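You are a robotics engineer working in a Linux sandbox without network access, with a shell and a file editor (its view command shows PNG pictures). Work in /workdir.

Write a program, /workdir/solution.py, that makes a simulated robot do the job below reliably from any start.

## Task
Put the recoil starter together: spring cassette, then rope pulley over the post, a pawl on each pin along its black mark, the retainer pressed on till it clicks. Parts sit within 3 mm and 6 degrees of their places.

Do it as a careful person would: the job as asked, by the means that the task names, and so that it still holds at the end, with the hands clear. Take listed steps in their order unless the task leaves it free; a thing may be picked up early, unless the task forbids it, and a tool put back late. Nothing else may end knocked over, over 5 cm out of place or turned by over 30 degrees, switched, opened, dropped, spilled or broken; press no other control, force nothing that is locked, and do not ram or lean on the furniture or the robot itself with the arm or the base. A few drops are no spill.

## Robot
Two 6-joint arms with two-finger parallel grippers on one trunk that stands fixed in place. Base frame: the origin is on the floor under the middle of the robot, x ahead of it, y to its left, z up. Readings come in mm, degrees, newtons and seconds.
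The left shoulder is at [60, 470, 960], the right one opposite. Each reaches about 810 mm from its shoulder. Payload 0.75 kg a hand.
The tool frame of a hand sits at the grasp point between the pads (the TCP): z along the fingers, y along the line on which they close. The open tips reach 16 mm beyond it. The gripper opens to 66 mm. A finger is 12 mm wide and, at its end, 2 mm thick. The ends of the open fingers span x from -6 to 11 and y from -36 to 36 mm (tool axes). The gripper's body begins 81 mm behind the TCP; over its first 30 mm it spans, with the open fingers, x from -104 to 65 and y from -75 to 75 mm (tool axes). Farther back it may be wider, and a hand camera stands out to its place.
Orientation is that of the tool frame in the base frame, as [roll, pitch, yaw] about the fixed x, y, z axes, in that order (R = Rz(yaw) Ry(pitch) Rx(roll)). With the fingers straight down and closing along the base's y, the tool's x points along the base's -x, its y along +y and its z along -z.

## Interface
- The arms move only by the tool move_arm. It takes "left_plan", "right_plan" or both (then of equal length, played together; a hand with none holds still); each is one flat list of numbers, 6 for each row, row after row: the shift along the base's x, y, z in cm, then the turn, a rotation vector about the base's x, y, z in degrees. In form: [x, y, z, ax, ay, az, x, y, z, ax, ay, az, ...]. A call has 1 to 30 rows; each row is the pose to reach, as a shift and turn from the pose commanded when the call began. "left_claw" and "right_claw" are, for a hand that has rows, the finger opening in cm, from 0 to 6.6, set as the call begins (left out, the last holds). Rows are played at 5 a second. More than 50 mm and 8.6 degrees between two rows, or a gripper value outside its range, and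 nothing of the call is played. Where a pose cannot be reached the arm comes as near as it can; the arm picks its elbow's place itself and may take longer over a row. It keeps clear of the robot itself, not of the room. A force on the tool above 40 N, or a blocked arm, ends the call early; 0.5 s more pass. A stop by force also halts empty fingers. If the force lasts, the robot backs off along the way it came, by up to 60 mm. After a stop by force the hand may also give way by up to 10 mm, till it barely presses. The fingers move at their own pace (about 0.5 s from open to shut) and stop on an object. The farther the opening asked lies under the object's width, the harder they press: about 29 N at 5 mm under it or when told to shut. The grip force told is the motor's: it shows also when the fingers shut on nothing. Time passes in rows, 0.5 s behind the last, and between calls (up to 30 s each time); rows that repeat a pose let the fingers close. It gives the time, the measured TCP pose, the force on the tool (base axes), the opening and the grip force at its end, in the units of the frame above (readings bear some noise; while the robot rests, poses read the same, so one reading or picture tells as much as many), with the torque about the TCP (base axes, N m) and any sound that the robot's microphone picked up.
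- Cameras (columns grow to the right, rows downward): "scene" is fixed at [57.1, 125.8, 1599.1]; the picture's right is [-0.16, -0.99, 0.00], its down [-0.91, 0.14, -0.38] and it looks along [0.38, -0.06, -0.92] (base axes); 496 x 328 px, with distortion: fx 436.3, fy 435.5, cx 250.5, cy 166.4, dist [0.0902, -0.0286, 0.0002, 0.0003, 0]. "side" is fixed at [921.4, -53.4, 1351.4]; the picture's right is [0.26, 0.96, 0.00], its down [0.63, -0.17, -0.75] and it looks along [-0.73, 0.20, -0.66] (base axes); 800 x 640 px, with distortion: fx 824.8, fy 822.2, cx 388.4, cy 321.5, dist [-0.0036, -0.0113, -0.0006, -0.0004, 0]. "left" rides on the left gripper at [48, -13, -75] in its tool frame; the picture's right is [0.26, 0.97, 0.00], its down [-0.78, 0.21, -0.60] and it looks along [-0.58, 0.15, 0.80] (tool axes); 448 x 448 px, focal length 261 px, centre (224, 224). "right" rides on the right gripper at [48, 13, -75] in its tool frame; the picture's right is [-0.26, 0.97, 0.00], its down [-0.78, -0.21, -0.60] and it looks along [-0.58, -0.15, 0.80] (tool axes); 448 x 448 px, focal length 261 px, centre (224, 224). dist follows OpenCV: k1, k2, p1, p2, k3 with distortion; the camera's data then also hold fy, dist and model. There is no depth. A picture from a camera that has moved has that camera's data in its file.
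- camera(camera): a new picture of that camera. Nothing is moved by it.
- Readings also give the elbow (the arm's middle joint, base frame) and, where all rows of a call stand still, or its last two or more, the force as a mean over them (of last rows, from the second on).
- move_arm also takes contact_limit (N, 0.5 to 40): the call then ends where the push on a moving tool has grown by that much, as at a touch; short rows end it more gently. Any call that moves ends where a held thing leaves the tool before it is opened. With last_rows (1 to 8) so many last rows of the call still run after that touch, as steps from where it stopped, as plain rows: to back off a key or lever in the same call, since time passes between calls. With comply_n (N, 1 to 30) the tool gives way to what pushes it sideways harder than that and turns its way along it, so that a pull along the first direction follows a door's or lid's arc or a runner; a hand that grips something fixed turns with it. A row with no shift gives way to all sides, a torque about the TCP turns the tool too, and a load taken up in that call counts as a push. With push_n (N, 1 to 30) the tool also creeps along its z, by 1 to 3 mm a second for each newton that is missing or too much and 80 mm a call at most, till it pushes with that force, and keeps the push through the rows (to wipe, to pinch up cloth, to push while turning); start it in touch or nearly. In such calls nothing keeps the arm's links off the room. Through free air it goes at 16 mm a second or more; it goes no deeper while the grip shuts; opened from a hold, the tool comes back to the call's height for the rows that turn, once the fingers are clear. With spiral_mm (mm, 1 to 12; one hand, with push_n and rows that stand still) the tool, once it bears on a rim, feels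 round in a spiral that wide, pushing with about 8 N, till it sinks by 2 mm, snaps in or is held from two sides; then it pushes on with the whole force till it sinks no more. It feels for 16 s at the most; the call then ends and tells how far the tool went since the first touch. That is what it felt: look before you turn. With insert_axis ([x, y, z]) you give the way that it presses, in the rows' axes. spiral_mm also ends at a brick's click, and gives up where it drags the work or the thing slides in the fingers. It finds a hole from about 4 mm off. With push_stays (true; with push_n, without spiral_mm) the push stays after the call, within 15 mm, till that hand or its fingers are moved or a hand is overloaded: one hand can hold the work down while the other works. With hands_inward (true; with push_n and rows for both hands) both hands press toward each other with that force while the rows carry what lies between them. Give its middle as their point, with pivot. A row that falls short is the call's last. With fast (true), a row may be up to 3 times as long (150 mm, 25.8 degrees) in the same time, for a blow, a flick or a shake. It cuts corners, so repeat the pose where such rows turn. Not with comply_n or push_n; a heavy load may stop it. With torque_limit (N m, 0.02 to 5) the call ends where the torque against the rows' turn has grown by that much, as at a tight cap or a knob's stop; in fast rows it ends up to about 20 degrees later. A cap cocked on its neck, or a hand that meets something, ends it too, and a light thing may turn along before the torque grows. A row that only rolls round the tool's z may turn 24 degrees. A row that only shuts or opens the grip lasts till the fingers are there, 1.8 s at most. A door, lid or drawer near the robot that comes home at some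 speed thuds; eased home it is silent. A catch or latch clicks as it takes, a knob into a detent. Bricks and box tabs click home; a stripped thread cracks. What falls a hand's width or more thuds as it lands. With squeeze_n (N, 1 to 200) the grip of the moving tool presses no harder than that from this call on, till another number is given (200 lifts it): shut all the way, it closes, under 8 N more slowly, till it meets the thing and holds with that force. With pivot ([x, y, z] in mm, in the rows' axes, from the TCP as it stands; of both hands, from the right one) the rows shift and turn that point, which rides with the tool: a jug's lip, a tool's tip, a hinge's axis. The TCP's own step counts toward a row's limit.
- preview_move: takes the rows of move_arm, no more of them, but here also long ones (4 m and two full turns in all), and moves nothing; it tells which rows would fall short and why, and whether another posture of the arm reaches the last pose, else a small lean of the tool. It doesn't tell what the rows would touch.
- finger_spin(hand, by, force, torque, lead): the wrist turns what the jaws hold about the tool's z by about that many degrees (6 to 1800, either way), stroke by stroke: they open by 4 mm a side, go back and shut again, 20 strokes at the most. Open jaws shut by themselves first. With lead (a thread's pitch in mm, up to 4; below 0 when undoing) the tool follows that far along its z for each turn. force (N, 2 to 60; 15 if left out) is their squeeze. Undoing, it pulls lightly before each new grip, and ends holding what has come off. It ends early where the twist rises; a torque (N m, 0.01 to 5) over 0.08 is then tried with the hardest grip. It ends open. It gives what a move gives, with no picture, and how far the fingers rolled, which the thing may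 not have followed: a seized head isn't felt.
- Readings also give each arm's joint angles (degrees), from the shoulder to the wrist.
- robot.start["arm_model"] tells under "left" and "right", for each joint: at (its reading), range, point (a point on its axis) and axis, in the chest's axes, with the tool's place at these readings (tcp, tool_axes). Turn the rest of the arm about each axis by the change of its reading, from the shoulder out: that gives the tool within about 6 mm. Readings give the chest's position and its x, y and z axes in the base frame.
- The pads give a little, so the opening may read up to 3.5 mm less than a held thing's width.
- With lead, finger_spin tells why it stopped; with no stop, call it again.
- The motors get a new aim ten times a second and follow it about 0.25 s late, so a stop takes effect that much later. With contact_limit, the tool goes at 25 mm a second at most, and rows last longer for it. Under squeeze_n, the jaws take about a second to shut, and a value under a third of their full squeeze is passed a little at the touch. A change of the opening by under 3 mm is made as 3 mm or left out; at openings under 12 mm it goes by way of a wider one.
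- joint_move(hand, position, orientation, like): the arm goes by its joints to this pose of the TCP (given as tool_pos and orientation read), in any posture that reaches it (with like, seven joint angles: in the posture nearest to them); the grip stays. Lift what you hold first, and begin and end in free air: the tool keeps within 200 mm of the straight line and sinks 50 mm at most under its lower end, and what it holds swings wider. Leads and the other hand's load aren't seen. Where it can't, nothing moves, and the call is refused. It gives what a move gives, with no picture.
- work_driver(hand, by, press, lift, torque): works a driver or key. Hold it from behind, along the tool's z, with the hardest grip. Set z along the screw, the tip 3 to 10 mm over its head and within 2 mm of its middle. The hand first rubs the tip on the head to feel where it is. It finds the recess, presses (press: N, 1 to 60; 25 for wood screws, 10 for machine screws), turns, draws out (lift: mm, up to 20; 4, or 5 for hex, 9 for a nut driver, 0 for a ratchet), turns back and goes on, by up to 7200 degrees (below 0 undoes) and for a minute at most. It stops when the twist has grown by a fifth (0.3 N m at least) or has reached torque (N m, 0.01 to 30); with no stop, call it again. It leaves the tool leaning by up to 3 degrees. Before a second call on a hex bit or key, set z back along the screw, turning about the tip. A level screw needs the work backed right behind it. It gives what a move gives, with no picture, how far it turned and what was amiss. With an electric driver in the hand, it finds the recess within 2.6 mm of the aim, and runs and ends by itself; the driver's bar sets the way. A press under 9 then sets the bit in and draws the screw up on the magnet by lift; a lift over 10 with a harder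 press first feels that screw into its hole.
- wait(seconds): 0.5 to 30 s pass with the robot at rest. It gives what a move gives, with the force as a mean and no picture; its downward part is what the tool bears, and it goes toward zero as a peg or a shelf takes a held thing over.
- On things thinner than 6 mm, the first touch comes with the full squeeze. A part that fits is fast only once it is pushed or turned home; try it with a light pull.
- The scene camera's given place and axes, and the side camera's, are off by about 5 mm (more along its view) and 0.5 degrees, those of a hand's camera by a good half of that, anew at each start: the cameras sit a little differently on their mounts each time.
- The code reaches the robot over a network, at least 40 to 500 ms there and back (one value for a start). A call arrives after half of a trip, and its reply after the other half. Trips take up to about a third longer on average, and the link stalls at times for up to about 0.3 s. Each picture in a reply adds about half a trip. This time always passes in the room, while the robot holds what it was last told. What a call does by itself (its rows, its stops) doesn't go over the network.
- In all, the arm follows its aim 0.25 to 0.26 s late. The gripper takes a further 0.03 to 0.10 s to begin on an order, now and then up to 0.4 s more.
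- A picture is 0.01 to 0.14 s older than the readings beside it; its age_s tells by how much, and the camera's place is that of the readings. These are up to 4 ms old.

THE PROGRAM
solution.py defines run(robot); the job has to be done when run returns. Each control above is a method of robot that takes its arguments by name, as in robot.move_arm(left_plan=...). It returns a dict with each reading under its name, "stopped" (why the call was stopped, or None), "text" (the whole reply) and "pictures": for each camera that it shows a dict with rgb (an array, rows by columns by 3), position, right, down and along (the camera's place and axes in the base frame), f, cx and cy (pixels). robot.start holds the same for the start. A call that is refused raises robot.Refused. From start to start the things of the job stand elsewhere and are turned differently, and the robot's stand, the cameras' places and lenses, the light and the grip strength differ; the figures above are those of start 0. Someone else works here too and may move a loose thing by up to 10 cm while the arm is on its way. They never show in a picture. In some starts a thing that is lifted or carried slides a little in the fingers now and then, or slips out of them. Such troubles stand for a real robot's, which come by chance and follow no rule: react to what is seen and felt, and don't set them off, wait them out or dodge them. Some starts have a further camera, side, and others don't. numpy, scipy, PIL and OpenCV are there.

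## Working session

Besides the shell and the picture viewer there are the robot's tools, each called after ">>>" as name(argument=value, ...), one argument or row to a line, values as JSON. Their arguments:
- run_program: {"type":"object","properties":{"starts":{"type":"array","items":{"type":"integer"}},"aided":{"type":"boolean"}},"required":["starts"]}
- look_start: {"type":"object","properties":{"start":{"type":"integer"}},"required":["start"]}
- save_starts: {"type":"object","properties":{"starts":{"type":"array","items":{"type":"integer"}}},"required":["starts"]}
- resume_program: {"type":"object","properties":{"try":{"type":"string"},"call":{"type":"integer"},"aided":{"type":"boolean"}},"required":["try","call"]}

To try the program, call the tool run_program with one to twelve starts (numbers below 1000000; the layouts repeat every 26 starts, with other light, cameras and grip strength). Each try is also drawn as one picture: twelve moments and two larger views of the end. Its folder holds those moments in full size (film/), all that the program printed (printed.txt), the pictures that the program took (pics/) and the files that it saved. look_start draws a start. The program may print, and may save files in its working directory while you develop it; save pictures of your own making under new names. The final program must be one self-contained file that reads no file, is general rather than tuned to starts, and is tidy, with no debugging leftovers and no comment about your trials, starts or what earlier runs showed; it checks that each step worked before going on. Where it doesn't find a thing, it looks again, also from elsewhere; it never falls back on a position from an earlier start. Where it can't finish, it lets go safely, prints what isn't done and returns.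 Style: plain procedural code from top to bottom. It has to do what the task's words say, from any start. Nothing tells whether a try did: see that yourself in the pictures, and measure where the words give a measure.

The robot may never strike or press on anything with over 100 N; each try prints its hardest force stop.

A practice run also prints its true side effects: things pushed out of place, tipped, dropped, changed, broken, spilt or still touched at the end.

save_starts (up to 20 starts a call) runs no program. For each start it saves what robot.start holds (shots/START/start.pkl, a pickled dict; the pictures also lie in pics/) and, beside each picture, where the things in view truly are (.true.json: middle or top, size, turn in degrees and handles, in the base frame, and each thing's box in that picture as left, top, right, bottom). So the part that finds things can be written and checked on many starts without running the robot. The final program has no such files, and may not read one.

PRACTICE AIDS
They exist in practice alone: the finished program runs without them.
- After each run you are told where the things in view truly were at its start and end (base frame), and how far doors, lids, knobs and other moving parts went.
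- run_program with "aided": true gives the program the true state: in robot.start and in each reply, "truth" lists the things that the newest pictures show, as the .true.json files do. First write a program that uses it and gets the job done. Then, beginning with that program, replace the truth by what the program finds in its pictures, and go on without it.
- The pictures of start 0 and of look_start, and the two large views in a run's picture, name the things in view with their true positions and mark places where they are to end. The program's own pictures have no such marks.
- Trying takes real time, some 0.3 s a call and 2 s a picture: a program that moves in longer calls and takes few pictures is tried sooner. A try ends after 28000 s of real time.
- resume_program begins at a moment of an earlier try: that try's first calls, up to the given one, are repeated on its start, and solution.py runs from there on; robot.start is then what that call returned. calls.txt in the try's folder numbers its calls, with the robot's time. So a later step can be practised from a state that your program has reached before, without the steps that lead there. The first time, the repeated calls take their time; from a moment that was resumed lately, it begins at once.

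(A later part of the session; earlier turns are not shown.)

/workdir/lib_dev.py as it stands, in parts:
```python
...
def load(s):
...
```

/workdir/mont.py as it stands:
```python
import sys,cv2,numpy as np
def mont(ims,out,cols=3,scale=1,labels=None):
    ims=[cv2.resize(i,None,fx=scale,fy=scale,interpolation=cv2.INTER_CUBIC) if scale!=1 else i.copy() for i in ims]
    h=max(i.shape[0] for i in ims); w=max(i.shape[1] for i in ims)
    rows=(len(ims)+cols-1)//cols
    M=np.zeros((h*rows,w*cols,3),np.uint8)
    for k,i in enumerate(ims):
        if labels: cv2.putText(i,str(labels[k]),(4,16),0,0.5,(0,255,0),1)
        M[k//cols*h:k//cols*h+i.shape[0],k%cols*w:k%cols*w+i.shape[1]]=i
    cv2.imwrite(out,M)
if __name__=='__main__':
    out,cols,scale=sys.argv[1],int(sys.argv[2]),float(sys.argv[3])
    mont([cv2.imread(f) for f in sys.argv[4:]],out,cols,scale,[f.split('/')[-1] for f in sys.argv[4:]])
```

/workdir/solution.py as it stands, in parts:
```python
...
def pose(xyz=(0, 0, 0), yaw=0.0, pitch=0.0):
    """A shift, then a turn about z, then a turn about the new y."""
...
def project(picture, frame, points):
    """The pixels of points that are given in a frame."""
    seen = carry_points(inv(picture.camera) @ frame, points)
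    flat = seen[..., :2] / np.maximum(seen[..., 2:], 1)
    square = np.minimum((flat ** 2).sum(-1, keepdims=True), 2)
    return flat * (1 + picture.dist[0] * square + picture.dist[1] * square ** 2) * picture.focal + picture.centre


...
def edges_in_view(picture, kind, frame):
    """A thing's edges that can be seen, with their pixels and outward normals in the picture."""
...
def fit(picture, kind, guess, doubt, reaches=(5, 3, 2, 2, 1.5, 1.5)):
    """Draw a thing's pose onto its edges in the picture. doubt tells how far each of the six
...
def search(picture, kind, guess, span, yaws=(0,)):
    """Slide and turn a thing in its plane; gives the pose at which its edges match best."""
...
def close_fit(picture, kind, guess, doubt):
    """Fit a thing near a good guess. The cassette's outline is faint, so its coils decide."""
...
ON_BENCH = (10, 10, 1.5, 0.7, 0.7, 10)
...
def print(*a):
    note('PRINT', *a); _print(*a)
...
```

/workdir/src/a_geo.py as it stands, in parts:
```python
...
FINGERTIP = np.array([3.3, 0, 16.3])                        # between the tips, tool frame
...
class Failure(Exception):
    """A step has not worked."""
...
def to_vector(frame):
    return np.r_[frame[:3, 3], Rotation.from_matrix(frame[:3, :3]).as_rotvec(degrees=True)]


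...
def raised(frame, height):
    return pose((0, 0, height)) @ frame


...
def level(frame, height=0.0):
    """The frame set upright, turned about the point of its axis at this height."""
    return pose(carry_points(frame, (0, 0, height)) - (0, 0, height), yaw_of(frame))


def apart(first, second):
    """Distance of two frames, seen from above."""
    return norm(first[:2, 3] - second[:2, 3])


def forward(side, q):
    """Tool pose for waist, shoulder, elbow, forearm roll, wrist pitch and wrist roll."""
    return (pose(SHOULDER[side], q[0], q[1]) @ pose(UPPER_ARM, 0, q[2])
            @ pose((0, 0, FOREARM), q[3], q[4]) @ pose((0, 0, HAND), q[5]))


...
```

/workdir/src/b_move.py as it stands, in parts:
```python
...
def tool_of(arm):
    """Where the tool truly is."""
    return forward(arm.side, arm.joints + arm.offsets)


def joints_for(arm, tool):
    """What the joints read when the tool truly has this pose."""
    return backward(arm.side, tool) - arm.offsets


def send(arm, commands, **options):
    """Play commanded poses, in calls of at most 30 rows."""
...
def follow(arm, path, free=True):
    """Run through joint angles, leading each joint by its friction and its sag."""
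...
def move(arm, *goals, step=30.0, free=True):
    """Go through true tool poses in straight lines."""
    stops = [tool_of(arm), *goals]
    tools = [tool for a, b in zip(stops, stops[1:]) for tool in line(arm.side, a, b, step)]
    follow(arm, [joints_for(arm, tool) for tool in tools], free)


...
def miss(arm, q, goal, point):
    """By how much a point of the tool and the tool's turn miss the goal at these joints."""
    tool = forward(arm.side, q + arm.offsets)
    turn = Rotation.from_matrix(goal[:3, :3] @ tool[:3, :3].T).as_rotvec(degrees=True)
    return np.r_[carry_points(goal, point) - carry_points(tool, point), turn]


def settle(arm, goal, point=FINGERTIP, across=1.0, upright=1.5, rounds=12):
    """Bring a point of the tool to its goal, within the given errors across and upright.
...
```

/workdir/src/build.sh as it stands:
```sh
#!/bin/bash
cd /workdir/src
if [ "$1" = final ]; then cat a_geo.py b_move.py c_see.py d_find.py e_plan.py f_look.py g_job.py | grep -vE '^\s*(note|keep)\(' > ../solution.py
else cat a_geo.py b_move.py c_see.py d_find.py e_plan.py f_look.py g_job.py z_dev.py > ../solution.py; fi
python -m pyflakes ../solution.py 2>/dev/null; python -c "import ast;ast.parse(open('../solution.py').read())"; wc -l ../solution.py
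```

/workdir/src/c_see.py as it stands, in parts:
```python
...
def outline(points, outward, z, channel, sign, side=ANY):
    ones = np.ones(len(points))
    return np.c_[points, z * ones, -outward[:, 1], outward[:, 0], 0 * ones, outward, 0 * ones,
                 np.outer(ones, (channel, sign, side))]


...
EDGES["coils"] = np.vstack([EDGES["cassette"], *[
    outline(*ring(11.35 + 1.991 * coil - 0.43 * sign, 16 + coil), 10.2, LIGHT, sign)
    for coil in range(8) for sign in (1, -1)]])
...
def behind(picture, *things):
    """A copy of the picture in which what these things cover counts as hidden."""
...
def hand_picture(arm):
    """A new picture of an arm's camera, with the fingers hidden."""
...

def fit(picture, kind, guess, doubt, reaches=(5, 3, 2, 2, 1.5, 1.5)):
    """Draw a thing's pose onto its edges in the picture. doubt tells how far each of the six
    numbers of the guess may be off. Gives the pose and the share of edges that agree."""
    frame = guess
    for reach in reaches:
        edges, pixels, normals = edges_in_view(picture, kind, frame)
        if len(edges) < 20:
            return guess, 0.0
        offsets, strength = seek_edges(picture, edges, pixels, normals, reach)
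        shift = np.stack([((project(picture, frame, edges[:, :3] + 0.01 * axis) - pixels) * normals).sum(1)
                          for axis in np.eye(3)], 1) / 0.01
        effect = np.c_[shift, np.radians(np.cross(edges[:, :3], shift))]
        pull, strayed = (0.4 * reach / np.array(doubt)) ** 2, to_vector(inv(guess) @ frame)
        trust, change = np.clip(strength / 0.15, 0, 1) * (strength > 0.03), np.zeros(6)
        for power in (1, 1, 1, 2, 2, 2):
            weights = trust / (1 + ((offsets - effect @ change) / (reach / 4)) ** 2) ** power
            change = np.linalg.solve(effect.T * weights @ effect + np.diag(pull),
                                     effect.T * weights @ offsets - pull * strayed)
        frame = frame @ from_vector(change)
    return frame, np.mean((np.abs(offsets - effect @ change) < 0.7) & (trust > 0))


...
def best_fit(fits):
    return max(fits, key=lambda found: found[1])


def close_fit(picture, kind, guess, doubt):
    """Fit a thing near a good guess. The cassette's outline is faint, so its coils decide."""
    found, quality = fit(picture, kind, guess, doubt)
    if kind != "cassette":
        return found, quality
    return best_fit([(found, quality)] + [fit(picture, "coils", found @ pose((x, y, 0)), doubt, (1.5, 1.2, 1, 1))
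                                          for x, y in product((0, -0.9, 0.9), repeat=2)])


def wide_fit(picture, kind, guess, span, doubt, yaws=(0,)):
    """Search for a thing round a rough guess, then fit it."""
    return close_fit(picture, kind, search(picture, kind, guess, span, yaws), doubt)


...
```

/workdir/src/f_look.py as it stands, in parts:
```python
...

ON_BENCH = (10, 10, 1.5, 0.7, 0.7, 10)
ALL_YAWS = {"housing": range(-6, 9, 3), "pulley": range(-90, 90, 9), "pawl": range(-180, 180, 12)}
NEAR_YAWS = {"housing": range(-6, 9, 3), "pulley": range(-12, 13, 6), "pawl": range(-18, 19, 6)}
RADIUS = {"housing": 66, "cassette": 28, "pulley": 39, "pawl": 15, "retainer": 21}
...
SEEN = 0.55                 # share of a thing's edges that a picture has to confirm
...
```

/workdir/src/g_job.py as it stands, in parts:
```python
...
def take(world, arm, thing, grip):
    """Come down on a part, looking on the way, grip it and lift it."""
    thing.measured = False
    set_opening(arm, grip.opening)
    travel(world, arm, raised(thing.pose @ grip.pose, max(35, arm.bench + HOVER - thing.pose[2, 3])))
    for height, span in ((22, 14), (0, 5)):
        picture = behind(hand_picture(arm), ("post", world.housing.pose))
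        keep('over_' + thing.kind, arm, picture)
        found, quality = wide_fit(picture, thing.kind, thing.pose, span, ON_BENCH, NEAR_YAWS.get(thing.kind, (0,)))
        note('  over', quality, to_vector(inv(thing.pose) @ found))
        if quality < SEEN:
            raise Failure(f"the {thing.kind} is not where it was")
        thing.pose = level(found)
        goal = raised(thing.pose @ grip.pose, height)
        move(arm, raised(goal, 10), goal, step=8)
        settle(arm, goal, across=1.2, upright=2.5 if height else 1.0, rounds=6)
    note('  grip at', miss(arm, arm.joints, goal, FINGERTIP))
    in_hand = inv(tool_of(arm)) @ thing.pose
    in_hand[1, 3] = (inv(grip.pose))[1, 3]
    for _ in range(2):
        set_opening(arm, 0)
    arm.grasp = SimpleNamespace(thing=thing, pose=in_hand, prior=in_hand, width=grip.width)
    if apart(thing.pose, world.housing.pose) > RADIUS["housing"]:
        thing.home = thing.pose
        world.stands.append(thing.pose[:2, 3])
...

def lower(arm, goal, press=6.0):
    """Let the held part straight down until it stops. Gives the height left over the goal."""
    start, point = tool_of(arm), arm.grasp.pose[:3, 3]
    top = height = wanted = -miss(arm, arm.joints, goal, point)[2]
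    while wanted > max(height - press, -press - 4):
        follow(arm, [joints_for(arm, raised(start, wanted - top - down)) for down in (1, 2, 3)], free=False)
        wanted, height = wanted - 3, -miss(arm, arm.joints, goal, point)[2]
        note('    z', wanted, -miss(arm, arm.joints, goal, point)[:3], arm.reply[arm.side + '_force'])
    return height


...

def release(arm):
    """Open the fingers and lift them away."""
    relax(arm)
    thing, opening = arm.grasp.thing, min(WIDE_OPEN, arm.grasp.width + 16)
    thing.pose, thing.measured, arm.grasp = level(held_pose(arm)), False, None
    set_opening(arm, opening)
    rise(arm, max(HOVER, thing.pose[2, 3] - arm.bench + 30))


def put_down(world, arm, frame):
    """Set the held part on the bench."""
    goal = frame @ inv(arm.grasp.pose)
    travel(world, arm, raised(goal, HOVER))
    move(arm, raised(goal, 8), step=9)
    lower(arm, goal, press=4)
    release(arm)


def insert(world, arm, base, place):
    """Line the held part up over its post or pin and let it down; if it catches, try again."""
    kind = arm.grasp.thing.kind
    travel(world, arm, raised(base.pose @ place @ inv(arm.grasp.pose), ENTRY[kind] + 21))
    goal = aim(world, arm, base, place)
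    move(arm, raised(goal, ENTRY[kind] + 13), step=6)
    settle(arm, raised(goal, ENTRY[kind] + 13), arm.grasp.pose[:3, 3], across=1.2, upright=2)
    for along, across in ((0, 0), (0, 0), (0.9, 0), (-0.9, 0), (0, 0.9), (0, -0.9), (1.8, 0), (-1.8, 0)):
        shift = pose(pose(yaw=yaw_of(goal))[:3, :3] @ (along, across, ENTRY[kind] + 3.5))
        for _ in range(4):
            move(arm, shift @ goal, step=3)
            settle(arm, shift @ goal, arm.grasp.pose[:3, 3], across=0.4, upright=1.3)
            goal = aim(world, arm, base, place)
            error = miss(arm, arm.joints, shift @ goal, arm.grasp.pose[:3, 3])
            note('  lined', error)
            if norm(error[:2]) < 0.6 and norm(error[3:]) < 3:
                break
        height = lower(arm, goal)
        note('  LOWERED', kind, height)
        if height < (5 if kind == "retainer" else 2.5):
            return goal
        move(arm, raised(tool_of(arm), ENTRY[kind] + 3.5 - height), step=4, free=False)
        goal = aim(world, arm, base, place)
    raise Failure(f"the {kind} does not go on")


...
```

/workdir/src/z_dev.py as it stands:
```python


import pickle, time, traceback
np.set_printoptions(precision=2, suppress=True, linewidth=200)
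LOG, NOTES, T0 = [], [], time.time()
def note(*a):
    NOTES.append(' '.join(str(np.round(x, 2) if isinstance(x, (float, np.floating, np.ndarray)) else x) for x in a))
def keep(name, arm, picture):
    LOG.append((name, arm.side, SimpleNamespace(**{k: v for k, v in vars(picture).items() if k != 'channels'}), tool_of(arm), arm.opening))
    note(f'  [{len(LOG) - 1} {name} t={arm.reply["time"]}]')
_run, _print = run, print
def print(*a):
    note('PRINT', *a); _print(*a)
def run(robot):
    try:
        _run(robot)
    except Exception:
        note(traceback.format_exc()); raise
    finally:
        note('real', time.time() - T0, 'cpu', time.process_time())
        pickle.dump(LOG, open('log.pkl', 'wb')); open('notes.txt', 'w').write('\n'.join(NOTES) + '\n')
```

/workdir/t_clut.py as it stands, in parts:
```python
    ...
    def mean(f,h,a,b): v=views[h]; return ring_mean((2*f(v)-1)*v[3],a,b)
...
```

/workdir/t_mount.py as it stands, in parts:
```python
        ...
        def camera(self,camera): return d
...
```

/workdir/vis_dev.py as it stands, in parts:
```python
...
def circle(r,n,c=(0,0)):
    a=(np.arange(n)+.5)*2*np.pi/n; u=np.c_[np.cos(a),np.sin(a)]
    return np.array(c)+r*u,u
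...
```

>>> run_program(
  starts=[9],
)

```text
start 9: the program ran to its end; ended at 235 s after 108 calls; force stops 6, the hardest at 47 N; side effects: none; picture: runs/012_start9/film.png
truly, at the start (base frame, mm): starter housing middle [485.0, 149.0, 729.0], turned -47.0 degrees; spring cassette middle [454.0, 307.0, 707.0], turned -83.0 degrees; rope pulley middle [351.0, 224.0, 718.0], turned -19.0 degrees; starter pawl middle [370.0, 95.0, 706.0], turned -168.0 degrees; starter pawl middle [563.0, -19.0, 706.0], turned -112.0 degrees; retainer middle [336.0, 358.0, 709.0], turned 96.0 degrees; fuel bottle cap middle [495.0, 424.0, 886.0], turned -45.0 degrees; fuel bottle middle [495.0, 424.0, 797.0], turned -45.0 degrees; funnel middle [608.0, 339.0, 752.0], turned -45.0 degrees
truly, at the end (base frame, mm): starter housing middle [485.0, 149.0, 729.0], turned -47.0 degrees; spring cassette middle [454.0, 307.0, 707.0], turned -83.0 degrees; rope pulley middle [351.0, 224.0, 718.0], turned -19.0 degrees; starter pawl middle [370.0, 95.0, 706.0], turned -168.0 degrees; starter pawl middle [563.0, -19.0, 706.0], turned -112.0 degrees; retainer middle [336.0, 358.0, 709.0], turned 96.0 degrees; fuel bottle cap middle [495.0, 424.0, 886.0], turned -45.0 degrees; fuel bottle middle [495.0, 424.0, 797.0], turned -45.0 degrees; index card middle [495.0, 707.0, 703.0], turned -39.0 degrees
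truly, parts that move: parts scale tare button slides from 0 (shut) to 2 (open) mm: -0 at the start, -0 to -0 on the way, -0 at the end
cassette: the left arm was stopped: stopped in row 1 (left hand): the force on the tool passed its limit at 40 N (the readings are from after the stop); the commanded pose is now the measured one
cassette: the left arm was stopped: stopped in row 1 (left hand): the force on the tool passed its limit at 40 N (the readings are from after the stop); the commanded pose is now the measured one
cassette: the left arm was stopped: stopped in row 1 (left hand): the force on the tool passed its limit at 40 N (the readings are from after the stop); the commanded pose is now the measured one
cassette: the left arm was stopped: stopped in row 1 (left hand): the force on the tool passed its limit at 43 N (the readings are from after the stop); the commanded pose is now the measured one
cassette: the left arm was stopped: stopped in row 1 (left hand): the force on the tool passed its limit at 47 N (the readings are from after the stop); the commanded pose is now the measured one
cassette: the left arm was stopped: stopped in row 1 (left hand): the force on the tool passed its limit at 40 N (the readings are from after the stop); the commanded pose is now the measured one
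Not done: cassette, pulley, pawl, pawl, retainer
```

```bash
cd /workdir && head -60 runs/012_start9/notes.txt | cut -c1-200; wc -l src/*.py; sed -n 1,40p runs/012_start9/calls.txt | cut -c1-160
```

```text
 clutter bottle [504. 412.] 1.53
 clutter funnel [610. 334.] 1.51
 clutter carton [718. 160.] 0.55
 survey pulley [(np.float32(1.193785), array([358., 214.]))]
 survey retainer [(np.float32(1.339328), array([344., 346.]))]
 survey cassette [(np.float32(1.0), array([452., 296.]))]
 survey pawl [(np.float32(1.0765986), array([568., -26.]))]
 survey pawl [(np.float32(1.052794), array([382.,  86.]))]
  [0 cal t=23.8]
  housing q 0.88 [-16.14   4.83   6.     1.68   1.35   1.93]
mount 0.99 [ 4.32  0.48 -7.42  0.24  0.39 -0.06]
view 1 [ 0.   -0.01 -0.01 -2.27 -0.59  0.46] [475.87 135.69 701.01] -47.53 misfit 0.05
  [1 cal t=29.2]
  housing q 0.92 [-0.82 -0.37  0.3   0.27  0.48 -0.06]
mount 1.0 [ 4.31  0.48 -7.42  0.23  0.39 -0.07]
view 2 [ 0.    0.04 -0.02 -2.24 -0.99  0.98] [476.37 134.04 700.43] -48.09 misfit 0.67
  [2 cal t=38.3]
  housing q 0.9 [-0.23  0.55 -0.15 -0.2  -0.05  0.09]
mount 1.0 [ 4.31  0.48 -7.43  0.23  0.39 -0.07]
view 3 [-0.    0.04  0.1  -2.15 -1.13  0.67] [476.75 134.66 699.63] -47.81 misfit 0.6
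  [3 cal t=43.6]
  housing q 0.9 [-0.06 -0.07  0.06 -0.06 -0.02 -0.05]
mount 1.0 [ 4.31  0.48 -7.43  0.23  0.39 -0.07]
view 4 [-0.    0.02  0.08 -2.14 -1.09  0.71] [476.77 134.69 699.88] -47.87 misfit 0.67
 clutter bottle [498. 412.] 1.52
 clutter funnel [602. 336.] 1.51
 clutter carton [710. 160.] 0.55
 survey pulley [(np.float32(1.1899353), array([350., 214.]))]
 survey retainer [(np.float32(1.3439174), array([336., 346.]))]
 survey cassette [(np.float32(1.0), array([446., 294.]))]
 survey pawl [(np.float32(1.0669899), array([560., -26.]))]
 survey pawl [(np.float32(1.059983), array([376.,  86.]))]
  [4 see_cassette t=62.8]
  sight cassette [452. 302.] 0.9 [458.64 301.96 693.61] 0.0
PLAN cassette 0.69 left tilt -5 w 54.4 seat [0. 0.] [-24.56  43.94  94.32   6.18  46.88  31.81]
  [5 over_cassette t=71.0]
  over 0.72 [-3.19 -2.23 -2.02  0.05 -0.08 -0.01]
  [6 over_cassette t=76.2]
  over 0.69 [ 1.03 -0.99  0.8   0.11 -0.02  0.01]
PRINT cassette: the left arm was stopped: stopped in row 1 (left hand): the force on the tool passed its limit at 40 N (the readings are from after the stop); the commanded pose is now the measured on
  [7 see_cassette t=90.9]
  sight cassette [450. 300.] 0.89 [458.   302.11 693.48] -0.0
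PLAN cassette 0.72 left tilt -5 w 54.4 seat [0. 0.] [-24.57  43.87  94.5    6.19  46.76  31.78]
  [8 over_cassette t=99.1]
  over 0.74 [-1.83 -2.79 -1.59 -0.19 -0.2  -0.02]
  [9 over_cassette t=102.4]
  over 0.69 [ 1.24 -0.2   0.02  0.06  0.34  0.  ]
PRINT cassette: the left arm was stopped: stopped in row 1 (left hand): the force on the tool passed its limit at 40 N (the readings are from after the stop); the commanded pose is now the measured on
  [10 see_cassette t=118.1]
  sight cassette [450. 298.] 0.92 [457.66 301.78 693.41] 0.0
PLAN cassette 0.7 left tilt -5 w 54.4 seat [0. 0.] [-24.63  43.86  94.54   6.19  46.73  31.73]
  [11 over_cassette t=126.3]
  over 0.74 [-1.69 -2.32 -1.69  0.14  0.11 -0.  ]
  [12 over_cassette t=129.7]
  over 0.65 [ 1.32 -0.89  0.25  0.15  0.25  0.  ]
PRINT cassette: the left arm was stopped: stopped in row 1 (left hand): the force on the tool passed its limit at 40 N (the readings are from after the stop); the commanded pose is now the measured on
  [13 see_cassette t=144.6]
  sight cassette [450. 298.] 0.88 [457.63 301.71 693.48] 0.0
PLAN cassette 0.7 left tilt -5 w 54.4 seat [0. 0.] [-24.64  43.85  94.55   6.19  46.74  31.72]
  [14 over_cassette t=152.8]
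  115 src/a_geo.py
  118 src/b_move.py
  280 src/c_see.py
  121 src/d_find.py
  113 src/e_plan.py
  238 src/f_look.py
  384 src/g_job.py
  108 src/x_exp1.py
   17 src/x_exp2.py
   15 src/x_exp3.py
   21 src/z_dev.py
 1530 total
1 5.2 s move_arm
2 11.9 s move_arm
3 13.3 s move_arm
4 13.4 s camera
5 13.6 s camera
6 21.7 s move_arm
7 23.8 s move_arm
8 23.9 s camera
9 29.2 s move_arm
10 29.4 s camera
11 36.5 s move_arm
12 38.3 s move_arm
13 38.5 s camera
14 43.6 s move_arm
15 43.8 s camera
16 50.9 s move_arm
17 53.4 s move_arm
18 53.5 s camera
19 53.7 s camera
20 61.8 s move_arm
21 62.8 s move_arm
22 63.0 s camera
23 64.8 s move_arm
24 71.0 s move_arm
25 71.2 s camera
26 74.4 s move_arm
27 75.3 s move_arm
28 76.2 s move_arm
29 76.3 s camera
30 78.3 s move_arm
31 79.2 s move_arm
32 80.3 s move_arm
33 81.6 s move_arm
34 84.6 s move_arm
35 90.9 s move_arm
36 91.0 s camera
37 92.8 s move_arm
38 99.1 s move_arm
39 99.2 s camera
40 102.4 s move_arm
```

```bash
cd /workdir && cat > dv.py <<'EOF'
import sys,pickle,cv2,numpy as np
import solution as s
from solution import *
from mont import mont
np.set_printoptions(precision=2,suppress=True,linewidth=200)
def log(run):
    import glob
    L=pickle.load(open(glob.glob(f'runs/{run}*/log.pkl')[0],'rb'))
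    return L
def full(p):
    r,g,b=cv2.split((p.rgb.astype(np.float32)/255)**2.2); p.channels=[(r+g+b)/3,r-(g+b)/2,r-b]; return p
def crop(p,items,centre=None,half=70,z=4,gam=.8):
    im=cv2.resize((255*(p.rgb[:,:,::-1]/255)**gam).astype(np.uint8),None,fx=z,fy=z,interpolation=cv2.INTER_CUBIC)
    for (kind,T),col in zip(items,[(0,255,0),(255,0,255),(255,255,0),(0,0,255)]):
        for u in edges_in_view(p,kind,T)[1]: cv2.circle(im,tuple(np.round(((u+.5)*z-.5)*16).astype(int)),16,col,-1,cv2.LINE_AA,4)
    c=project(p,items[0][1],[0,0,5]) if centre is None else centre
    x,y=np.clip(np.round(c).astype(int),half,448-half)
    return im[(y-half)*z:(y+half)*z,(x-half)*z:(x+half)*z].copy()
EOF
cat > t1.py <<'EOF'
from dv import *
L=log('012'); ims=[]
for i,sp in ((4,(452,302)),(5,(454,300)),(6,(455,299))):
    p=full(L[i][2]); g=search(p,'cassette',pose((*sp,700)),12)
    a,q=fit(p,'cassette',g,ON_BENCH); b,q2=close_fit(p,'cassette',g,ON_BENCH); c,q3=fit(p,'cassette',g,(10,10,.1,.1,.1,1))
    print(g[:3,3],a[:3,3],q,b[:3,3],q2,c[:3,3],q3)
    ims+=[crop(p,[('cassette',a),('cassette',c)],half=80,z=3)]
mont(ims,'pics/m.png',3)
EOF
python t1.py
```

```text
[454.4 300.8 700. ] [454.42 300.82 698.85] 0.6770833333333334 [458.63 301.95 693.63] 0.8995098039215687 [454.22 300.76 700.01] 0.78125
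[454.  301.2 700. ] [454.15 301.3  700.45] 1.0 [454.15 301.3  700.45] 1.0 [454.24 301.2  700.03] 1.0
[455.  301.4 700. ] [454.62 300.85 700.08] 0.896551724137931 [454.62 300.85 700.08] 0.896551724137931 [454.63 300.81 700.02] 0.896551724137931
```

View /workdir/pics/m.png

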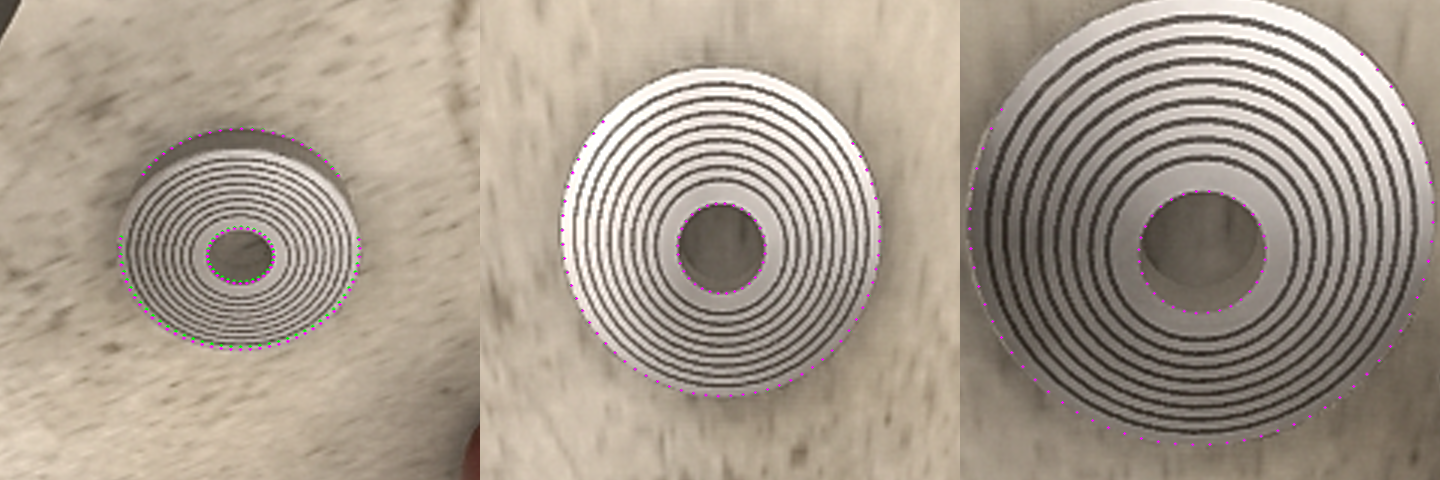

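```bash
cd /workdir/src && python - <<'EOF'
s=open('c_see.py').read()
s=s.replace('''def fit(picture, kind, guess, doubt, reaches=(5, 3, 2, 2, 1.5, 1.5)):
    """Draw a thing's pose onto its edges in the picture. doubt tells how far each of the six
    numbers of the guess may be off. Gives the pose and the share of edges that agree."""
    frame = guess
''','''def fit(picture, kind, guess, doubt, reaches=(5, 3, 2, 2, 1.5, 1.5), start=None):
    """Draw a thing's pose onto its edges in the picture. doubt tells how far each of the six
    numbers of the guess may be off. Gives the pose and its quality: the share of edges that
    agree, less if the pose has strayed beyond belief."""
    frame = guess if start is None else start
''')
s=s.replace('''    return frame, np.mean((np.abs(offsets - effect @ change) < 0.7) & (trust > 0))''','''    excess = max(0, norm(to_vector(inv(guess) @ frame) / doubt) - 2.5)
    return frame, np.mean((np.abs(offsets - effect @ change) < 0.7) & (trust > 0)) - 0.15 * excess''')
a=s.index('def close_fit'); b=s.index('def wide_fit')
s=s[:a]+'''def close_fit(picture, kind, guess, doubt):
    """Fit a thing near a good guess. From close by, the cassette's coils help its faint outline."""
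    found = fit(picture, kind, guess, doubt)
    if kind != "cassette" or norm(picture.camera[:3, 3] - guess[:3, 3]) > 135:
        return found
    return best_fit([fit(picture, "coils", guess, doubt, (2, 1.5, 1.5, 1.5), start @ pose((x, y, 0)))
                     for start in (guess, found[0]) for x, y in ((0, 0), (1, 0), (-1, 0), (0, 1), (0, -1))])


'''+s[b:]
open('c_see.py','w').write(s)

s=open('b_move.py').read()
s=s.rstrip()+'''


def lower(arm, goal, point, beyond, press):
    """Let a point of the tool straight down, until it is so far beyond its goal, or stays behind
    its command by press. Gives the height at which it is left over the goal."""
    start = tool_of(arm)
    top = height = wanted = -miss(arm, arm.joints, goal, point)[2]
    while height > 0.6 - beyond and wanted > height - press:
        step = np.clip(height + beyond, 1, 3)
        follow(arm, [joints_for(arm, raised(start, wanted - top - step * k / 3)) for k in (1, 2, 3)], free=False)
        wanted, height = wanted - step, -miss(arm, arm.joints, goal, point)[2]
        note('    z', wanted, -miss(arm, arm.joints, goal, point)[:3], arm.reply[arm.side + '_force'])
    return height


def relax(arm):
    """Stop pressing, and stay."""
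    send(arm, [forward(arm.side, arm.joints + arm.sag)] * 2)


'''
open('b_move.py','w').write(s)

s=open('g_job.py').read()
a=s.index('def lower('); b=s.index('def release(')
s=s[:a]+s[b:]
s=s.replace("lower(arm, goal, press=4)","lower(arm, goal, arm.grasp.pose[:3, 3], beyond=4, press=4)")
s=s.replace("height = lower(arm, goal)","height = lower(arm, goal, arm.grasp.pose[:3, 3], beyond=5, press=6)")
a=s.index("    for height, span in ((22, 14)"); b=s.index("    note('  grip at'")
s=s[:a]+'''    floor = thing.pose[2, 3] if apart(thing.pose, world.housing.pose) < RADIUS["housing"] else arm.bench
    for height, span in ((22, 14), (6, 5)):
        picture = behind(hand_picture(arm), ("post", world.housing.pose))
        keep('over_' + thing.kind, arm, picture)
        found, quality = wide_fit(picture, thing.kind, raised(thing.pose, floor - thing.pose[2, 3]), span,
                                  ON_BENCH, NEAR_YAWS.get(thing.kind, (0,)))
        note('  over', quality, to_vector(inv(thing.pose) @ found), found[2, 3] - floor)
        if quality < SEEN:
            raise Failure(f"the {thing.kind} is not where it was")
        thing.pose = level(found)
        goal = thing.pose @ grip.pose
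        move(arm, raised(goal, height + 10), raised(goal, height), step=8)
        settle(arm, raised(goal, height), across=1.0, upright=2, rounds=6)
    lower(arm, goal, FINGERTIP, beyond=0, press=3.5)
'''+s[b:]
open('g_job.py','w').write(s)
s=open('f_look.py').read()
s=s.replace("ON_BENCH = (10, 10, 1.5, 0.7, 0.7, 10)","ON_BENCH = (10, 10, 1.0, 0.7, 0.7, 10)")
open('f_look.py','w').write(s)
s=open('z_dev.py').read()
s=s.replace("note('PRINT', *a); _print(*a)","note('PRINT', *a); _print(str(a[0])[:110])")
open('z_dev.py','w').write(s)
EOF
./build.sh
```

```text
1397 ../solution.py
```

>>> run_program(
  starts=[9],
)

```text
start 9: the program ran to its end; ended at 220 s after 100 calls; force stops 0; side effects: none; picture: runs/013_start9/film.png
truly, at the start (base frame, mm): starter housing middle [485.0, 149.0, 729.0], turned -47.0 degrees; spring cassette middle [454.0, 307.0, 707.0], turned -83.0 degrees; rope pulley middle [351.0, 224.0, 718.0], turned -19.0 degrees; starter pawl middle [370.0, 95.0, 706.0], turned -168.0 degrees; starter pawl middle [563.0, -19.0, 706.0], turned -112.0 degrees; retainer middle [336.0, 358.0, 709.0], turned 96.0 degrees; fuel bottle cap middle [495.0, 424.0, 886.0], turned -45.0 degrees; fuel bottle middle [495.0, 424.0, 797.0], turned -45.0 degrees; funnel middle [608.0, 339.0, 752.0], turned -45.0 degrees
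truly, at the end (base frame, mm): starter housing middle [485.0, 149.0, 729.0], turned -47.0 degrees; spring cassette middle [454.0, 307.0, 707.0], turned -83.0 degrees; rope pulley middle [351.0, 224.0, 718.0], turned -19.0 degrees; starter pawl middle [370.0, 95.0, 706.0], turned -168.0 degrees; starter pawl middle [563.0, -19.0, 706.0], turned -112.0 degrees; retainer middle [336.0, 358.0, 709.0], turned 96.0 degrees; fuel bottle cap middle [495.0, 424.0, 886.0], turned -45.0 degrees; fuel bottle middle [495.0, 424.0, 797.0], turned -45.0 degrees; index card middle [495.0, 707.0, 703.0], turned -39.0 degrees
truly, parts that move: parts scale tare button slides from 0 (shut) to 2 (open) mm: -0 at the start, -0 to -0 on the way, -0 at the end
cassette: the cassette is not where it was
cassette: the cassette is not where it was
cassette: the cassette is not where it was
cassette: the cassette is not where it was
cassette: the cassette is not where it was
cassette: the cassette is not where it was
Not done: cassette, pulley, pawl, pawl, retainer
```

```bash
cd /workdir && grep -vE '^(mount| survey| clutter|    z|view|  \[)' runs/013_start9/notes.txt | sed -n 5,150p | cut -c1-170
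```

```text
  sight cassette [452. 304.] 0.84 [453.54 300.69 699.07] 0.0
PLAN cassette 0.56 left tilt -5 w 54.4 seat [0. 0.] [-25.53  41.98  96.66   7.53  45.78  44.66]
  over 0.99 [ 1.08  0.86 -0.07  0.05  0.11  0.01] 0.84
  over 0.5 [ 0.14 -1.06 -0.5   0.86  0.21  0.02] 0.34
PRINT cassette: the cassette is not where it was
  sight cassette [450. 300.] 0.66 [453.71 300.64 697.42] -0.0
PLAN cassette 0.57 left tilt -5 w 54.4 seat [0. 0.] [-25.52  42.23  96.57   7.54  45.62  44.64]
  over 1.0 [0.74 0.82 1.35 0.09 0.04 0.01] 0.62
  over 0.51 [ 0.14 -1.14 -0.97 -0.04 -0.13 -0.01] -0.35
PRINT cassette: the cassette is not where it was
  sight cassette [450. 302.] 0.69 [454.29 300.85 697.36] 0.0
PLAN cassette 0.58 left tilt -5 w 54.4 seat [0. 0.] [-25.47  42.29  96.45   7.54  45.67  44.7 ]
  over 1.0 [0.03 0.76 1.26 0.2  0.04 0.01] 0.47
  over 0.5 [ 1.17 -0.29 -0.64 -0.25  0.27 -0.  ] -0.17
PRINT cassette: the cassette is not where it was
  sight cassette [450. 302.] 0.65 [454.08 300.94 697.06] -0.0
PLAN cassette 0.58 left tilt -5 w 54.4 seat [0. 0.] [-25.47  42.31  96.5    7.55  45.6   44.69]
  over 1.0 [0.3  0.69 1.54 0.1  0.06 0.  ] 0.45
  over 0.53 [ 0.01 -1.22 -0.    0.26 -0.04  0.  ] 0.45
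PRINT cassette: the cassette is not where it was
  sight cassette [450. 300.] 0.92 [453.72 300.51 699.18] 0.0
PLAN cassette 0.56 left tilt -5 w 54.4 seat [0. 0.] [-25.54  41.99  96.6    7.52  45.83  44.65]
  over 1.0 [ 0.82  1.02 -0.6  -0.01  0.02  0.  ] 0.43
  over 0.5 [ 0.69 -0.3  -0.42 -0.24 -0.04 -0.01] 0.01
PRINT cassette: the cassette is not where it was
  sight cassette [450. 302.] 0.66 [454.09 300.83 697.25] -0.0
PLAN cassette 0.58 left tilt -5 w 54.4 seat [0. 0.] [-25.48  42.29  96.49   7.55  45.64  44.68]
  over 1.0 [0.28 0.77 1.34 0.14 0.07 0.  ] 0.44
  over 0.48 [ 0.05 -1.3  -0.63 -0.06  0.12 -0.  ] -0.19
PRINT cassette: the cassette is not where it was
PRINT Not done: cassette, pulley, pawl, pawl, retainer
real 259.9 cpu 9.46
```

```bash
cd /workdir/src && sed -i 's/1.991 \* coil - 0.43 \* sign/1.991 * coil + 0.43 * sign/' c_see.py && ./build.sh && cd .. && cat > t1.py <<'EOF'
from dv import *
L=log('013')
for e in L[4:10]:
    p=full(e[2]); g=search(p,'cassette',pose((454,301,700)),12)
    a,q=fit(p,'cassette',g,ON_BENCH)
    print(e[0],round(norm(p.camera[:3,3]-g[:3,3])),a[:3,3],round(q,2),[ (round(float(q),2),T[:3,3]) for T,q in [fit(p,'coils',g,ON_BENCH,(2,1.5,1.5,1.5),g@pose((x,0,0))) for x in (0,1,2)]])
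L=pickle.load(open('runs/008_start9/log.pkl','rb'))
for e in L:
  if e[0] in('held_cassette','look_cassette','entry_cassette'):
    p=full(e[2]); g=e[3]@pose((3.3,0,17.3),0,180)
    g=search(p,'cassette',g,8); 
    for f in (fit,close_fit):
        T,q=f(p,'cassette',g,(5,5,4,8,8,12)); print(e[0],q,to_vector(inv(g)@T))
EOF
python t1.py
```

```text
1397 ../solution.py
see_cassette
over_cassette
over_cassette
see_cassette
over_cassette
over_cassette
held_cassette
held_cassette
look_cassette
look_cassette
entry_cassette
entry_cassette
```

```bash
cd /workdir && sed -i 's/^from mont import mont/from mont import mont\nfrom builtins import print/' dv.py && python t1.py
```

```text
see_cassette 188 [453.13 300.59 699.77] 0.9 [(0.96, array([453.87, 300.89, 698.75])), (0.96, array([453.86, 300.89, 698.75])), (0.62, array([455.67, 301.32, 699.2 ]))]
over_cassette 152 [454.58 301.62 699.22] 0.99 [(1.0, array([454.61, 301.55, 698.99])), (1.0, array([454.61, 301.55, 698.99])), (0.48, array([456.57, 302.38, 699.13]))]
over_cassette 113 [454.28 301.48 698.46] 0.92 [(0.98, array([454.33, 301.42, 698.29])), (0.98, array([454.33, 301.42, 698.29])), (0.47, array([456.31, 301.96, 698.51]))]
see_cassette 179 [453.05 300.47 699.95] 0.95 [(0.98, array([453.78, 300.76, 698.81])), (0.98, array([453.78, 300.76, 698.81])), (0.63, array([455.71, 301.14, 699.1 ]))]
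over_cassette 152 [454.42 301.52 698.95] 1.0 [(1.0, array([454.45, 301.46, 698.71])), (1.0, array([454.45, 301.46, 698.71])), (0.48, array([456.33, 302.37, 699.  ]))]
over_cassette 113 [454.38 301.76 698.54] 0.97 [(0.99, array([454.42, 301.7 , 698.35])), (0.99, array([454.43, 301.7 , 698.35])), (0.49, array([456.5 , 301.88, 698.77]))]
held_cassette 0.7341772151898734 [ 0.01 -0.28 -0.33 -2.98  2.6  -0.01]
held_cassette 0.968 [ 0.59  0.34 -0.3   0.01  0.2  -0.  ]
look_cassette 0.9342105263157895 [-0.13  0.14  0.85 -0.32  1.01 -0.01]
look_cassette 0.9706666666666667 [ 0.6   0.36 -0.35  0.05  0.14  0.  ]
entry_cassette 0.918918918918919 [-0.09  0.21  0.71 -0.04  0.9  -0.  ]
entry_cassette 0.976 [ 0.62  0.35 -0.38  0.02  0.07 -0.  ]
```

```bash
cd /workdir/src && sed -i 's/guess\[:3, 3\]) > 135/guess[:3, 3]) > 205/' c_see.py && ./build.sh
```

```text
1397 ../solution.py
```

>>> run_program(
  starts=[9],
)

```text
start 9: the program ran to its end; ended at 750 s after 418 calls; force stops 0; side effects: none; picture: runs/014_start9/film.png
truly, at the start (base frame, mm): starter housing middle [485.0, 149.0, 729.0], turned -47.0 degrees; spring cassette middle [454.0, 307.0, 707.0], turned -83.0 degrees; rope pulley middle [351.0, 224.0, 718.0], turned -19.0 degrees; starter pawl middle [370.0, 95.0, 706.0], turned -168.0 degrees; starter pawl middle [563.0, -19.0, 706.0], turned -112.0 degrees; retainer middle [336.0, 358.0, 709.0], turned 96.0 degrees; fuel bottle cap middle [495.0, 424.0, 886.0], turned -45.0 degrees; fuel bottle middle [495.0, 424.0, 797.0], turned -45.0 degrees; funnel middle [608.0, 339.0, 752.0], turned -45.0 degrees
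truly, at the end (base frame, mm): starter housing middle [486.0, 64.0, 729.0], turned -50.0 degrees; rope pulley middle [478.0, 58.0, 732.0], turned 111.0 degrees; starter pawl middle [465.0, 70.0, 743.0], turned 123.0 degrees; starter pawl middle [369.0, 128.0, 706.0], turned -137.0 degrees; retainer middle [336.0, 358.0, 709.0], turned 96.0 degrees; fuel bottle cap middle [495.0, 424.0, 886.0], turned -45.0 degrees; fuel bottle middle [495.0, 424.0, 797.0], turned -45.0 degrees; index card middle [495.0, 707.0, 703.0], turned -39.0 degrees
truly, parts that move: parts scale tare button slides from 0 (shut) to 2 (open) mm: -0 at the start, -0 to -0 on the way, -0 at the end
pawl: the housing is not where it was
pawl: the housing is not to be seen
pawl: the housing is not to be seen
pawl: the housing is not to be seen
pawl: the housing is not to be seen
pawl: the housing is not to be seen
Not done: pawl, retainer
```

```bash
cd /workdir && grep -vE '^(mount| survey| clutter|    z|view|  \[)' runs/014_start9/notes.txt | sed -n 5,150p | cut -c1-150
```

```text
  housing q 0.88 [ 0.47  0.58 -0.48  0.   -0.14  0.18]
  housing q 0.93 [ 1.1   1.51  0.47  0.47  0.21 -0.21]
  housing q 0.9 [-0.69 -0.17 -0.14 -0.27  0.09  0.06]
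  sight cassette [454. 304.] 0.98 [454.09 300.99 700.55] -0.0
PLAN cassette 1.56 left tilt -10 w 54.4 seat [0. 0.] [-26.24  44.89  91.01   9.09  53.67  28.04]
  over 1.0 [0.23 0.63 0.18 0.13 0.03 0.  ] 0.29
  over 0.98 [ 0.13 -0.15 -0.18  0.04  0.06 -0.  ] 0.11
  grip at [-0.46  0.23 -0.04 -0.14  0.06 -0.16]
  width 54.4
  held 0.97 [-0.21  0.27  0.06 -0.24  0.05 -0.  ] loose 0.97 [-0.21  0.27  0.05 -0.26  0.05 -0.  ]
  held 0.93 [-0.16  0.22 -0.   -0.09 -0.01 -0.  ] loose 0.93 [-0.16  0.23 -0.01 -0.05 -0.06 -0.01]
  housing q 0.91 [ 0.24  0.08  0.14 -0.27 -0.04  0.05]
  held 0.95 [-0.18  0.24  0.01  0.01  0.03 -0.  ] loose 0.95 [-0.18  0.24  0.01  0.01  0.06 -0.01]
  housing q 0.84 [ 0.1  -0.16  0.05 -0.26  0.02 -0.05]
  lined [ 0.44 -0.24  1.16  0.06  0.14 -0.  ]
  LOWERED cassette 0.41
  housing q 0.9 [-0.86 -0.65 -0.5  -0.16  0.01 -0.16]
  CHECK cassette 0.94 [-0.03 -0.74  0.52 -0.14 -0.07  0.  ]
  sight pulley [350. 218.] 0.91 [350.57 217.82 701.02] -20.07
PLAN pulley 1.25 left tilt -5 w 52.0 seat [0. 0.] [-42.23  35.66 106.89   5.01  43.12  19.55]
  over 0.97 [ 0.08  0.38 -0.07 -0.07 -0.07  0.  ] 0.51
  over 0.94 [-0.19 -0.06  0.02 -0.17  0.04  0.04] 0.53
  grip at [ 0.25  0.02 -0.3  -0.15 -0.02  0.  ]
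  width 51.2
  held 0.85 [ 0.07 -0.17  0.1  -0.18  0.06  0.15] loose 0.85 [ 0.07 -0.17  0.1  -0.18  0.06  0.14]
  held 0.86 [ 0.09 -0.23  0.06 -0.13  0.17  0.09] loose 0.86 [ 0.08 -0.23  0.06 -0.14  0.17  0.09]
  housing q 0.91 [ 0.   -0.4   0.83  0.13  0.09 -0.11]
  held 0.87 [ 0.07 -0.25  0.08 -0.21  0.19  0.07] loose 0.87 [ 0.06 -0.25  0.08 -0.21  0.2   0.06]
  housing q 0.9 [ 1.22 -0.05 -0.53  0.13  0.07  0.14]
  lined [ 0.27 -0.69  0.38 -0.39 -0.85 -0.  ]
  held 0.89 [ 0.07 -0.25  0.08 -0.22  0.17  0.07] loose 0.89 [ 0.07 -0.26  0.08 -0.23  0.18  0.07]
  housing q 0.91 [-0.75  0.67 -0.2   0.19  0.13  0.02]
  lined [-0.32  0.12 -0.86  0.04 -0.16 -0.  ]
  LOWERED pulley 0.78
  housing q 0.84 [ 0.79  0.29 -0.09  0.11  0.18  0.64]
  CHECK pulley 0.93 [ 0.62 -0.32  0.72  0.03 -0.3   0.08]
  sight pawl [368.  92.] 0.84 [366.76  96.21 700.52] -80.15
PLAN pawl 0.96 left tilt 0 w 25.6 seat [17.  0.] [-50.73  48.69  81.92   2.11  50.41 -61.64]
  over 0.9 [-0.29  0.11 -0.09 -0.41 -0.09  0.28] -0.02
  over 0.9 [ 0.22 -0.55  0.46 -0.53 -0.08 -0.03] 0.44
  grip at [ 0.87 -0.45  0.21 -0.24 -0.47  0.1 ]
  width 26.0
  held 0.7 [ 0.2  -0.31  0.86 -0.74 -0.42  0.73] loose 0.8 [ 0.48 -0.18  0.26 -3.96 -3.9  -1.61]
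  held 0.61 [-0.19  0.37 -0.16  0.35  0.2  -0.05] loose 0.88 [-0.73  0.38  0.15  1.42  3.86  0.41]
  housing q 0.87 [-0.04  0.37  0.35  0.07 -0.1   0.09]
  pulley q 0.84 [ 0.34  0.13  0.18  0.    0.   -0.09]
  held 0.81 [ 0.04  0.02 -0.1  -0.1  -0.11  0.03] loose 0.77 [ 0.39  0.2  -0.54 -0.47 -2.75 -1.33]
  housing q 0.86 [ 0.15 -0.09 -0.04 -0.09 -0.13 -0.05]
  pulley q 0.82 [-0.11 -0.03 -0.08  0.    0.    0.14]
  lined [-1.15  1.49 -2.91 -0.1  -0.98  0.18]
  held 0.78 [ 0.04  0.03 -0.09 -0.   -0.07  0.22] loose 0.78 [ 0.24  0.34 -0.77 -0.28 -1.99 -0.65]
  housing q 0.84 [ 0.16  0.03  0.23 -0.   -0.1  -0.04]
  pulley q 0.79 [ 0.21  0.07 -0.04  0.    0.   -0.14]
  lined [ 0.05  0.53 -0.52  1.32  0.64 -0.16]
  LOWERED pawl -0.68
  held 0.81 [ 0.14 -0.12  0.03 -0.37 -0.31  1.45] loose 0.84 [ 0.45  0.17 -0.7  -0.97 -3.2   0.23]
  housing q 0.87 [-0.6  -0.1  -0.07  0.06 -0.11 -0.29]
  pulley q 0.78 [-0.    0.23 -0.09  0.    0.    1.08]
  yaw error -0.34
  housing q 0.84 [ 0.01  3.02 -0.4  -0.07 -0.06  0.17]
  pulley q 0.82 [-0.2  -0.44  0.15  0.    0.   -4.2 ]
  CHECK pawl 0.89 [ 0.06 -0.21 -1.19 -1.11 -0.27 -0.45]
  sight pawl [556. -24.] 0.83 [553.28 -24.06 700.55] -24.06
 direct inf relay 5.95 easiest 0.9
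PLAN pawl 5.95 right tilt 35 w 25.6 relay [380. 120.] [ 36.38  65.63  53.45  30.87  33.48 -51.43]
  housing q 0.85 [-3.28  8.28 -1.5  -0.49  1.23 -1.33]
  housing q 0.86 [-0.97  2.51  0.27  0.08 -0.01 -0.03]
  housing q 0.8 [ 0.65  1.    0.2  -0.15 -0.08  0.05]
  housing q 0.87 [-0.1   0.36  0.03  0.04 -0.03  0.04]
  over 0.73 [ 7.65  7.08  1.32  0.09 -0.14  2.46] 0.36
  over 0.75 [-0.06  0.62 -0.12  0.28  0.15 -0.04] 0.24
  grip at [-1.05 -1.82 -0.53 -0.79  0.39 -0.12]
  width 26.0
  held 0.69 [-0.11  0.44  0.11 -0.3  -0.1   0.02] loose 0.97 [ 0.22  8.05 -3.27  2.11  0.08 -0.13]
  sight pawl [368. 126.] 0.88 [364.22 129.14 700.22] -47.15
PLAN pawl 1.96 left tilt 10 w 25.6 seat [-17.   0.] [-44.01  45.19  90.12 -11.84  47.12 101.92]
  over 0.9 [-0.03 -0.19  0.03  0.42  0.01  0.38] -0.2
  over 0.77 [-0.    0.32  0.33  0.07  0.08 -0.3 ] 0.13
  grip at [-0.53  1.   -0.11  0.23  0.42  0.12]
  width 26.0
  held 0.76 [-0.06  0.24  0.68  1.19 -0.35 -0.17] loose 0.95 [ 0.12  1.14  1.97  1.18 -1.91  0.73]
  held 0.57 [-0.06 -0.69 -0.51 -0.46  0.3  -0.05] loose 0.75 [-0.08 -1.   -0.62 -3.7   0.6  -0.02]
  housing q 0.48 [-3.6  -9.46 -1.02  0.01 -0.    3.  ]
PRINT pawl: the housing is not where it was
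PRINT pawl: the housing is not to be seen
PRINT pawl: the housing is not to be seen
PRINT pawl: the housing is not to be seen
PRINT pawl: the housing is not to be seen
PRINT pawl: the housing is not to be seen
PRINT Not done: pawl, retainer
real 907.17 cpu 22.53
```

```bash
cd /workdir && cat > t1.py <<'EOF'
from dv import *
import glob,json
L=log('014'); ims=[]
print([(i,e[0]) for i,e in enumerate(L) if 'pawl' in e[0]])
for i,e in enumerate(L):
  if e[0] in('aim_pawl',):
    p=full(e[2]); F=[]
    for spin in (90,-90):
        g=level(e[3]@inv(pose((7.7,0,1.5),spin,180)@pose(-FINGERTIP)),1.5); 
        F.append(wide_fit(p,'pawl',g,3,(5,5,4,8,8,12),range(-6,7,3)))
    T,q=best_fit(F); print(i,q,to_vector(inv(level(T))@T)[3:],(inv(e[3])@T)[:3,3])
    im=crop(p,[('pawl',T)],project(p,T,[7.7,0,5]),half=65,z=4)
    ims.append(im)
mont(ims,'pics/m.png',3)
EOF
python t1.py
```

```text
[(20, 'see_pawl'), (21, 'over_pawl'), (22, 'over_pawl'), (23, 'aim_pawl'), (24, 'aim_pawl'), (25, 'aim_pawl'), (26, 'aim_pawl'), (27, 'after_pawl'), (28, 'see_pawl'), (33, 'over_pawl'), (34, 'over_pawl'), (35, 'see_pawl'), (36, 'over_pawl'), (37, 'over_pawl'), (38, 'aim_pawl')]
23 0.8793103448275862 [ 1.85  2.89 -0.05] [ 2.14  8.45 17.49]
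24 0.7931034482758621 [-0.92 -3.13 -0.02] [ 1.93  8.11 18.  ]
25 0.7068965517241379 [-0.06 -3.38 -0.  ] [ 1.91  8.07 18.36]
26 0.8448275862068966 [ 0.15 -3.49  0.  ] [ 1.94  8.05 18.21]
38 0.7288135593220338 [-4.88  0.54  0.02] [ 3.88 -7.6  17.37]
```

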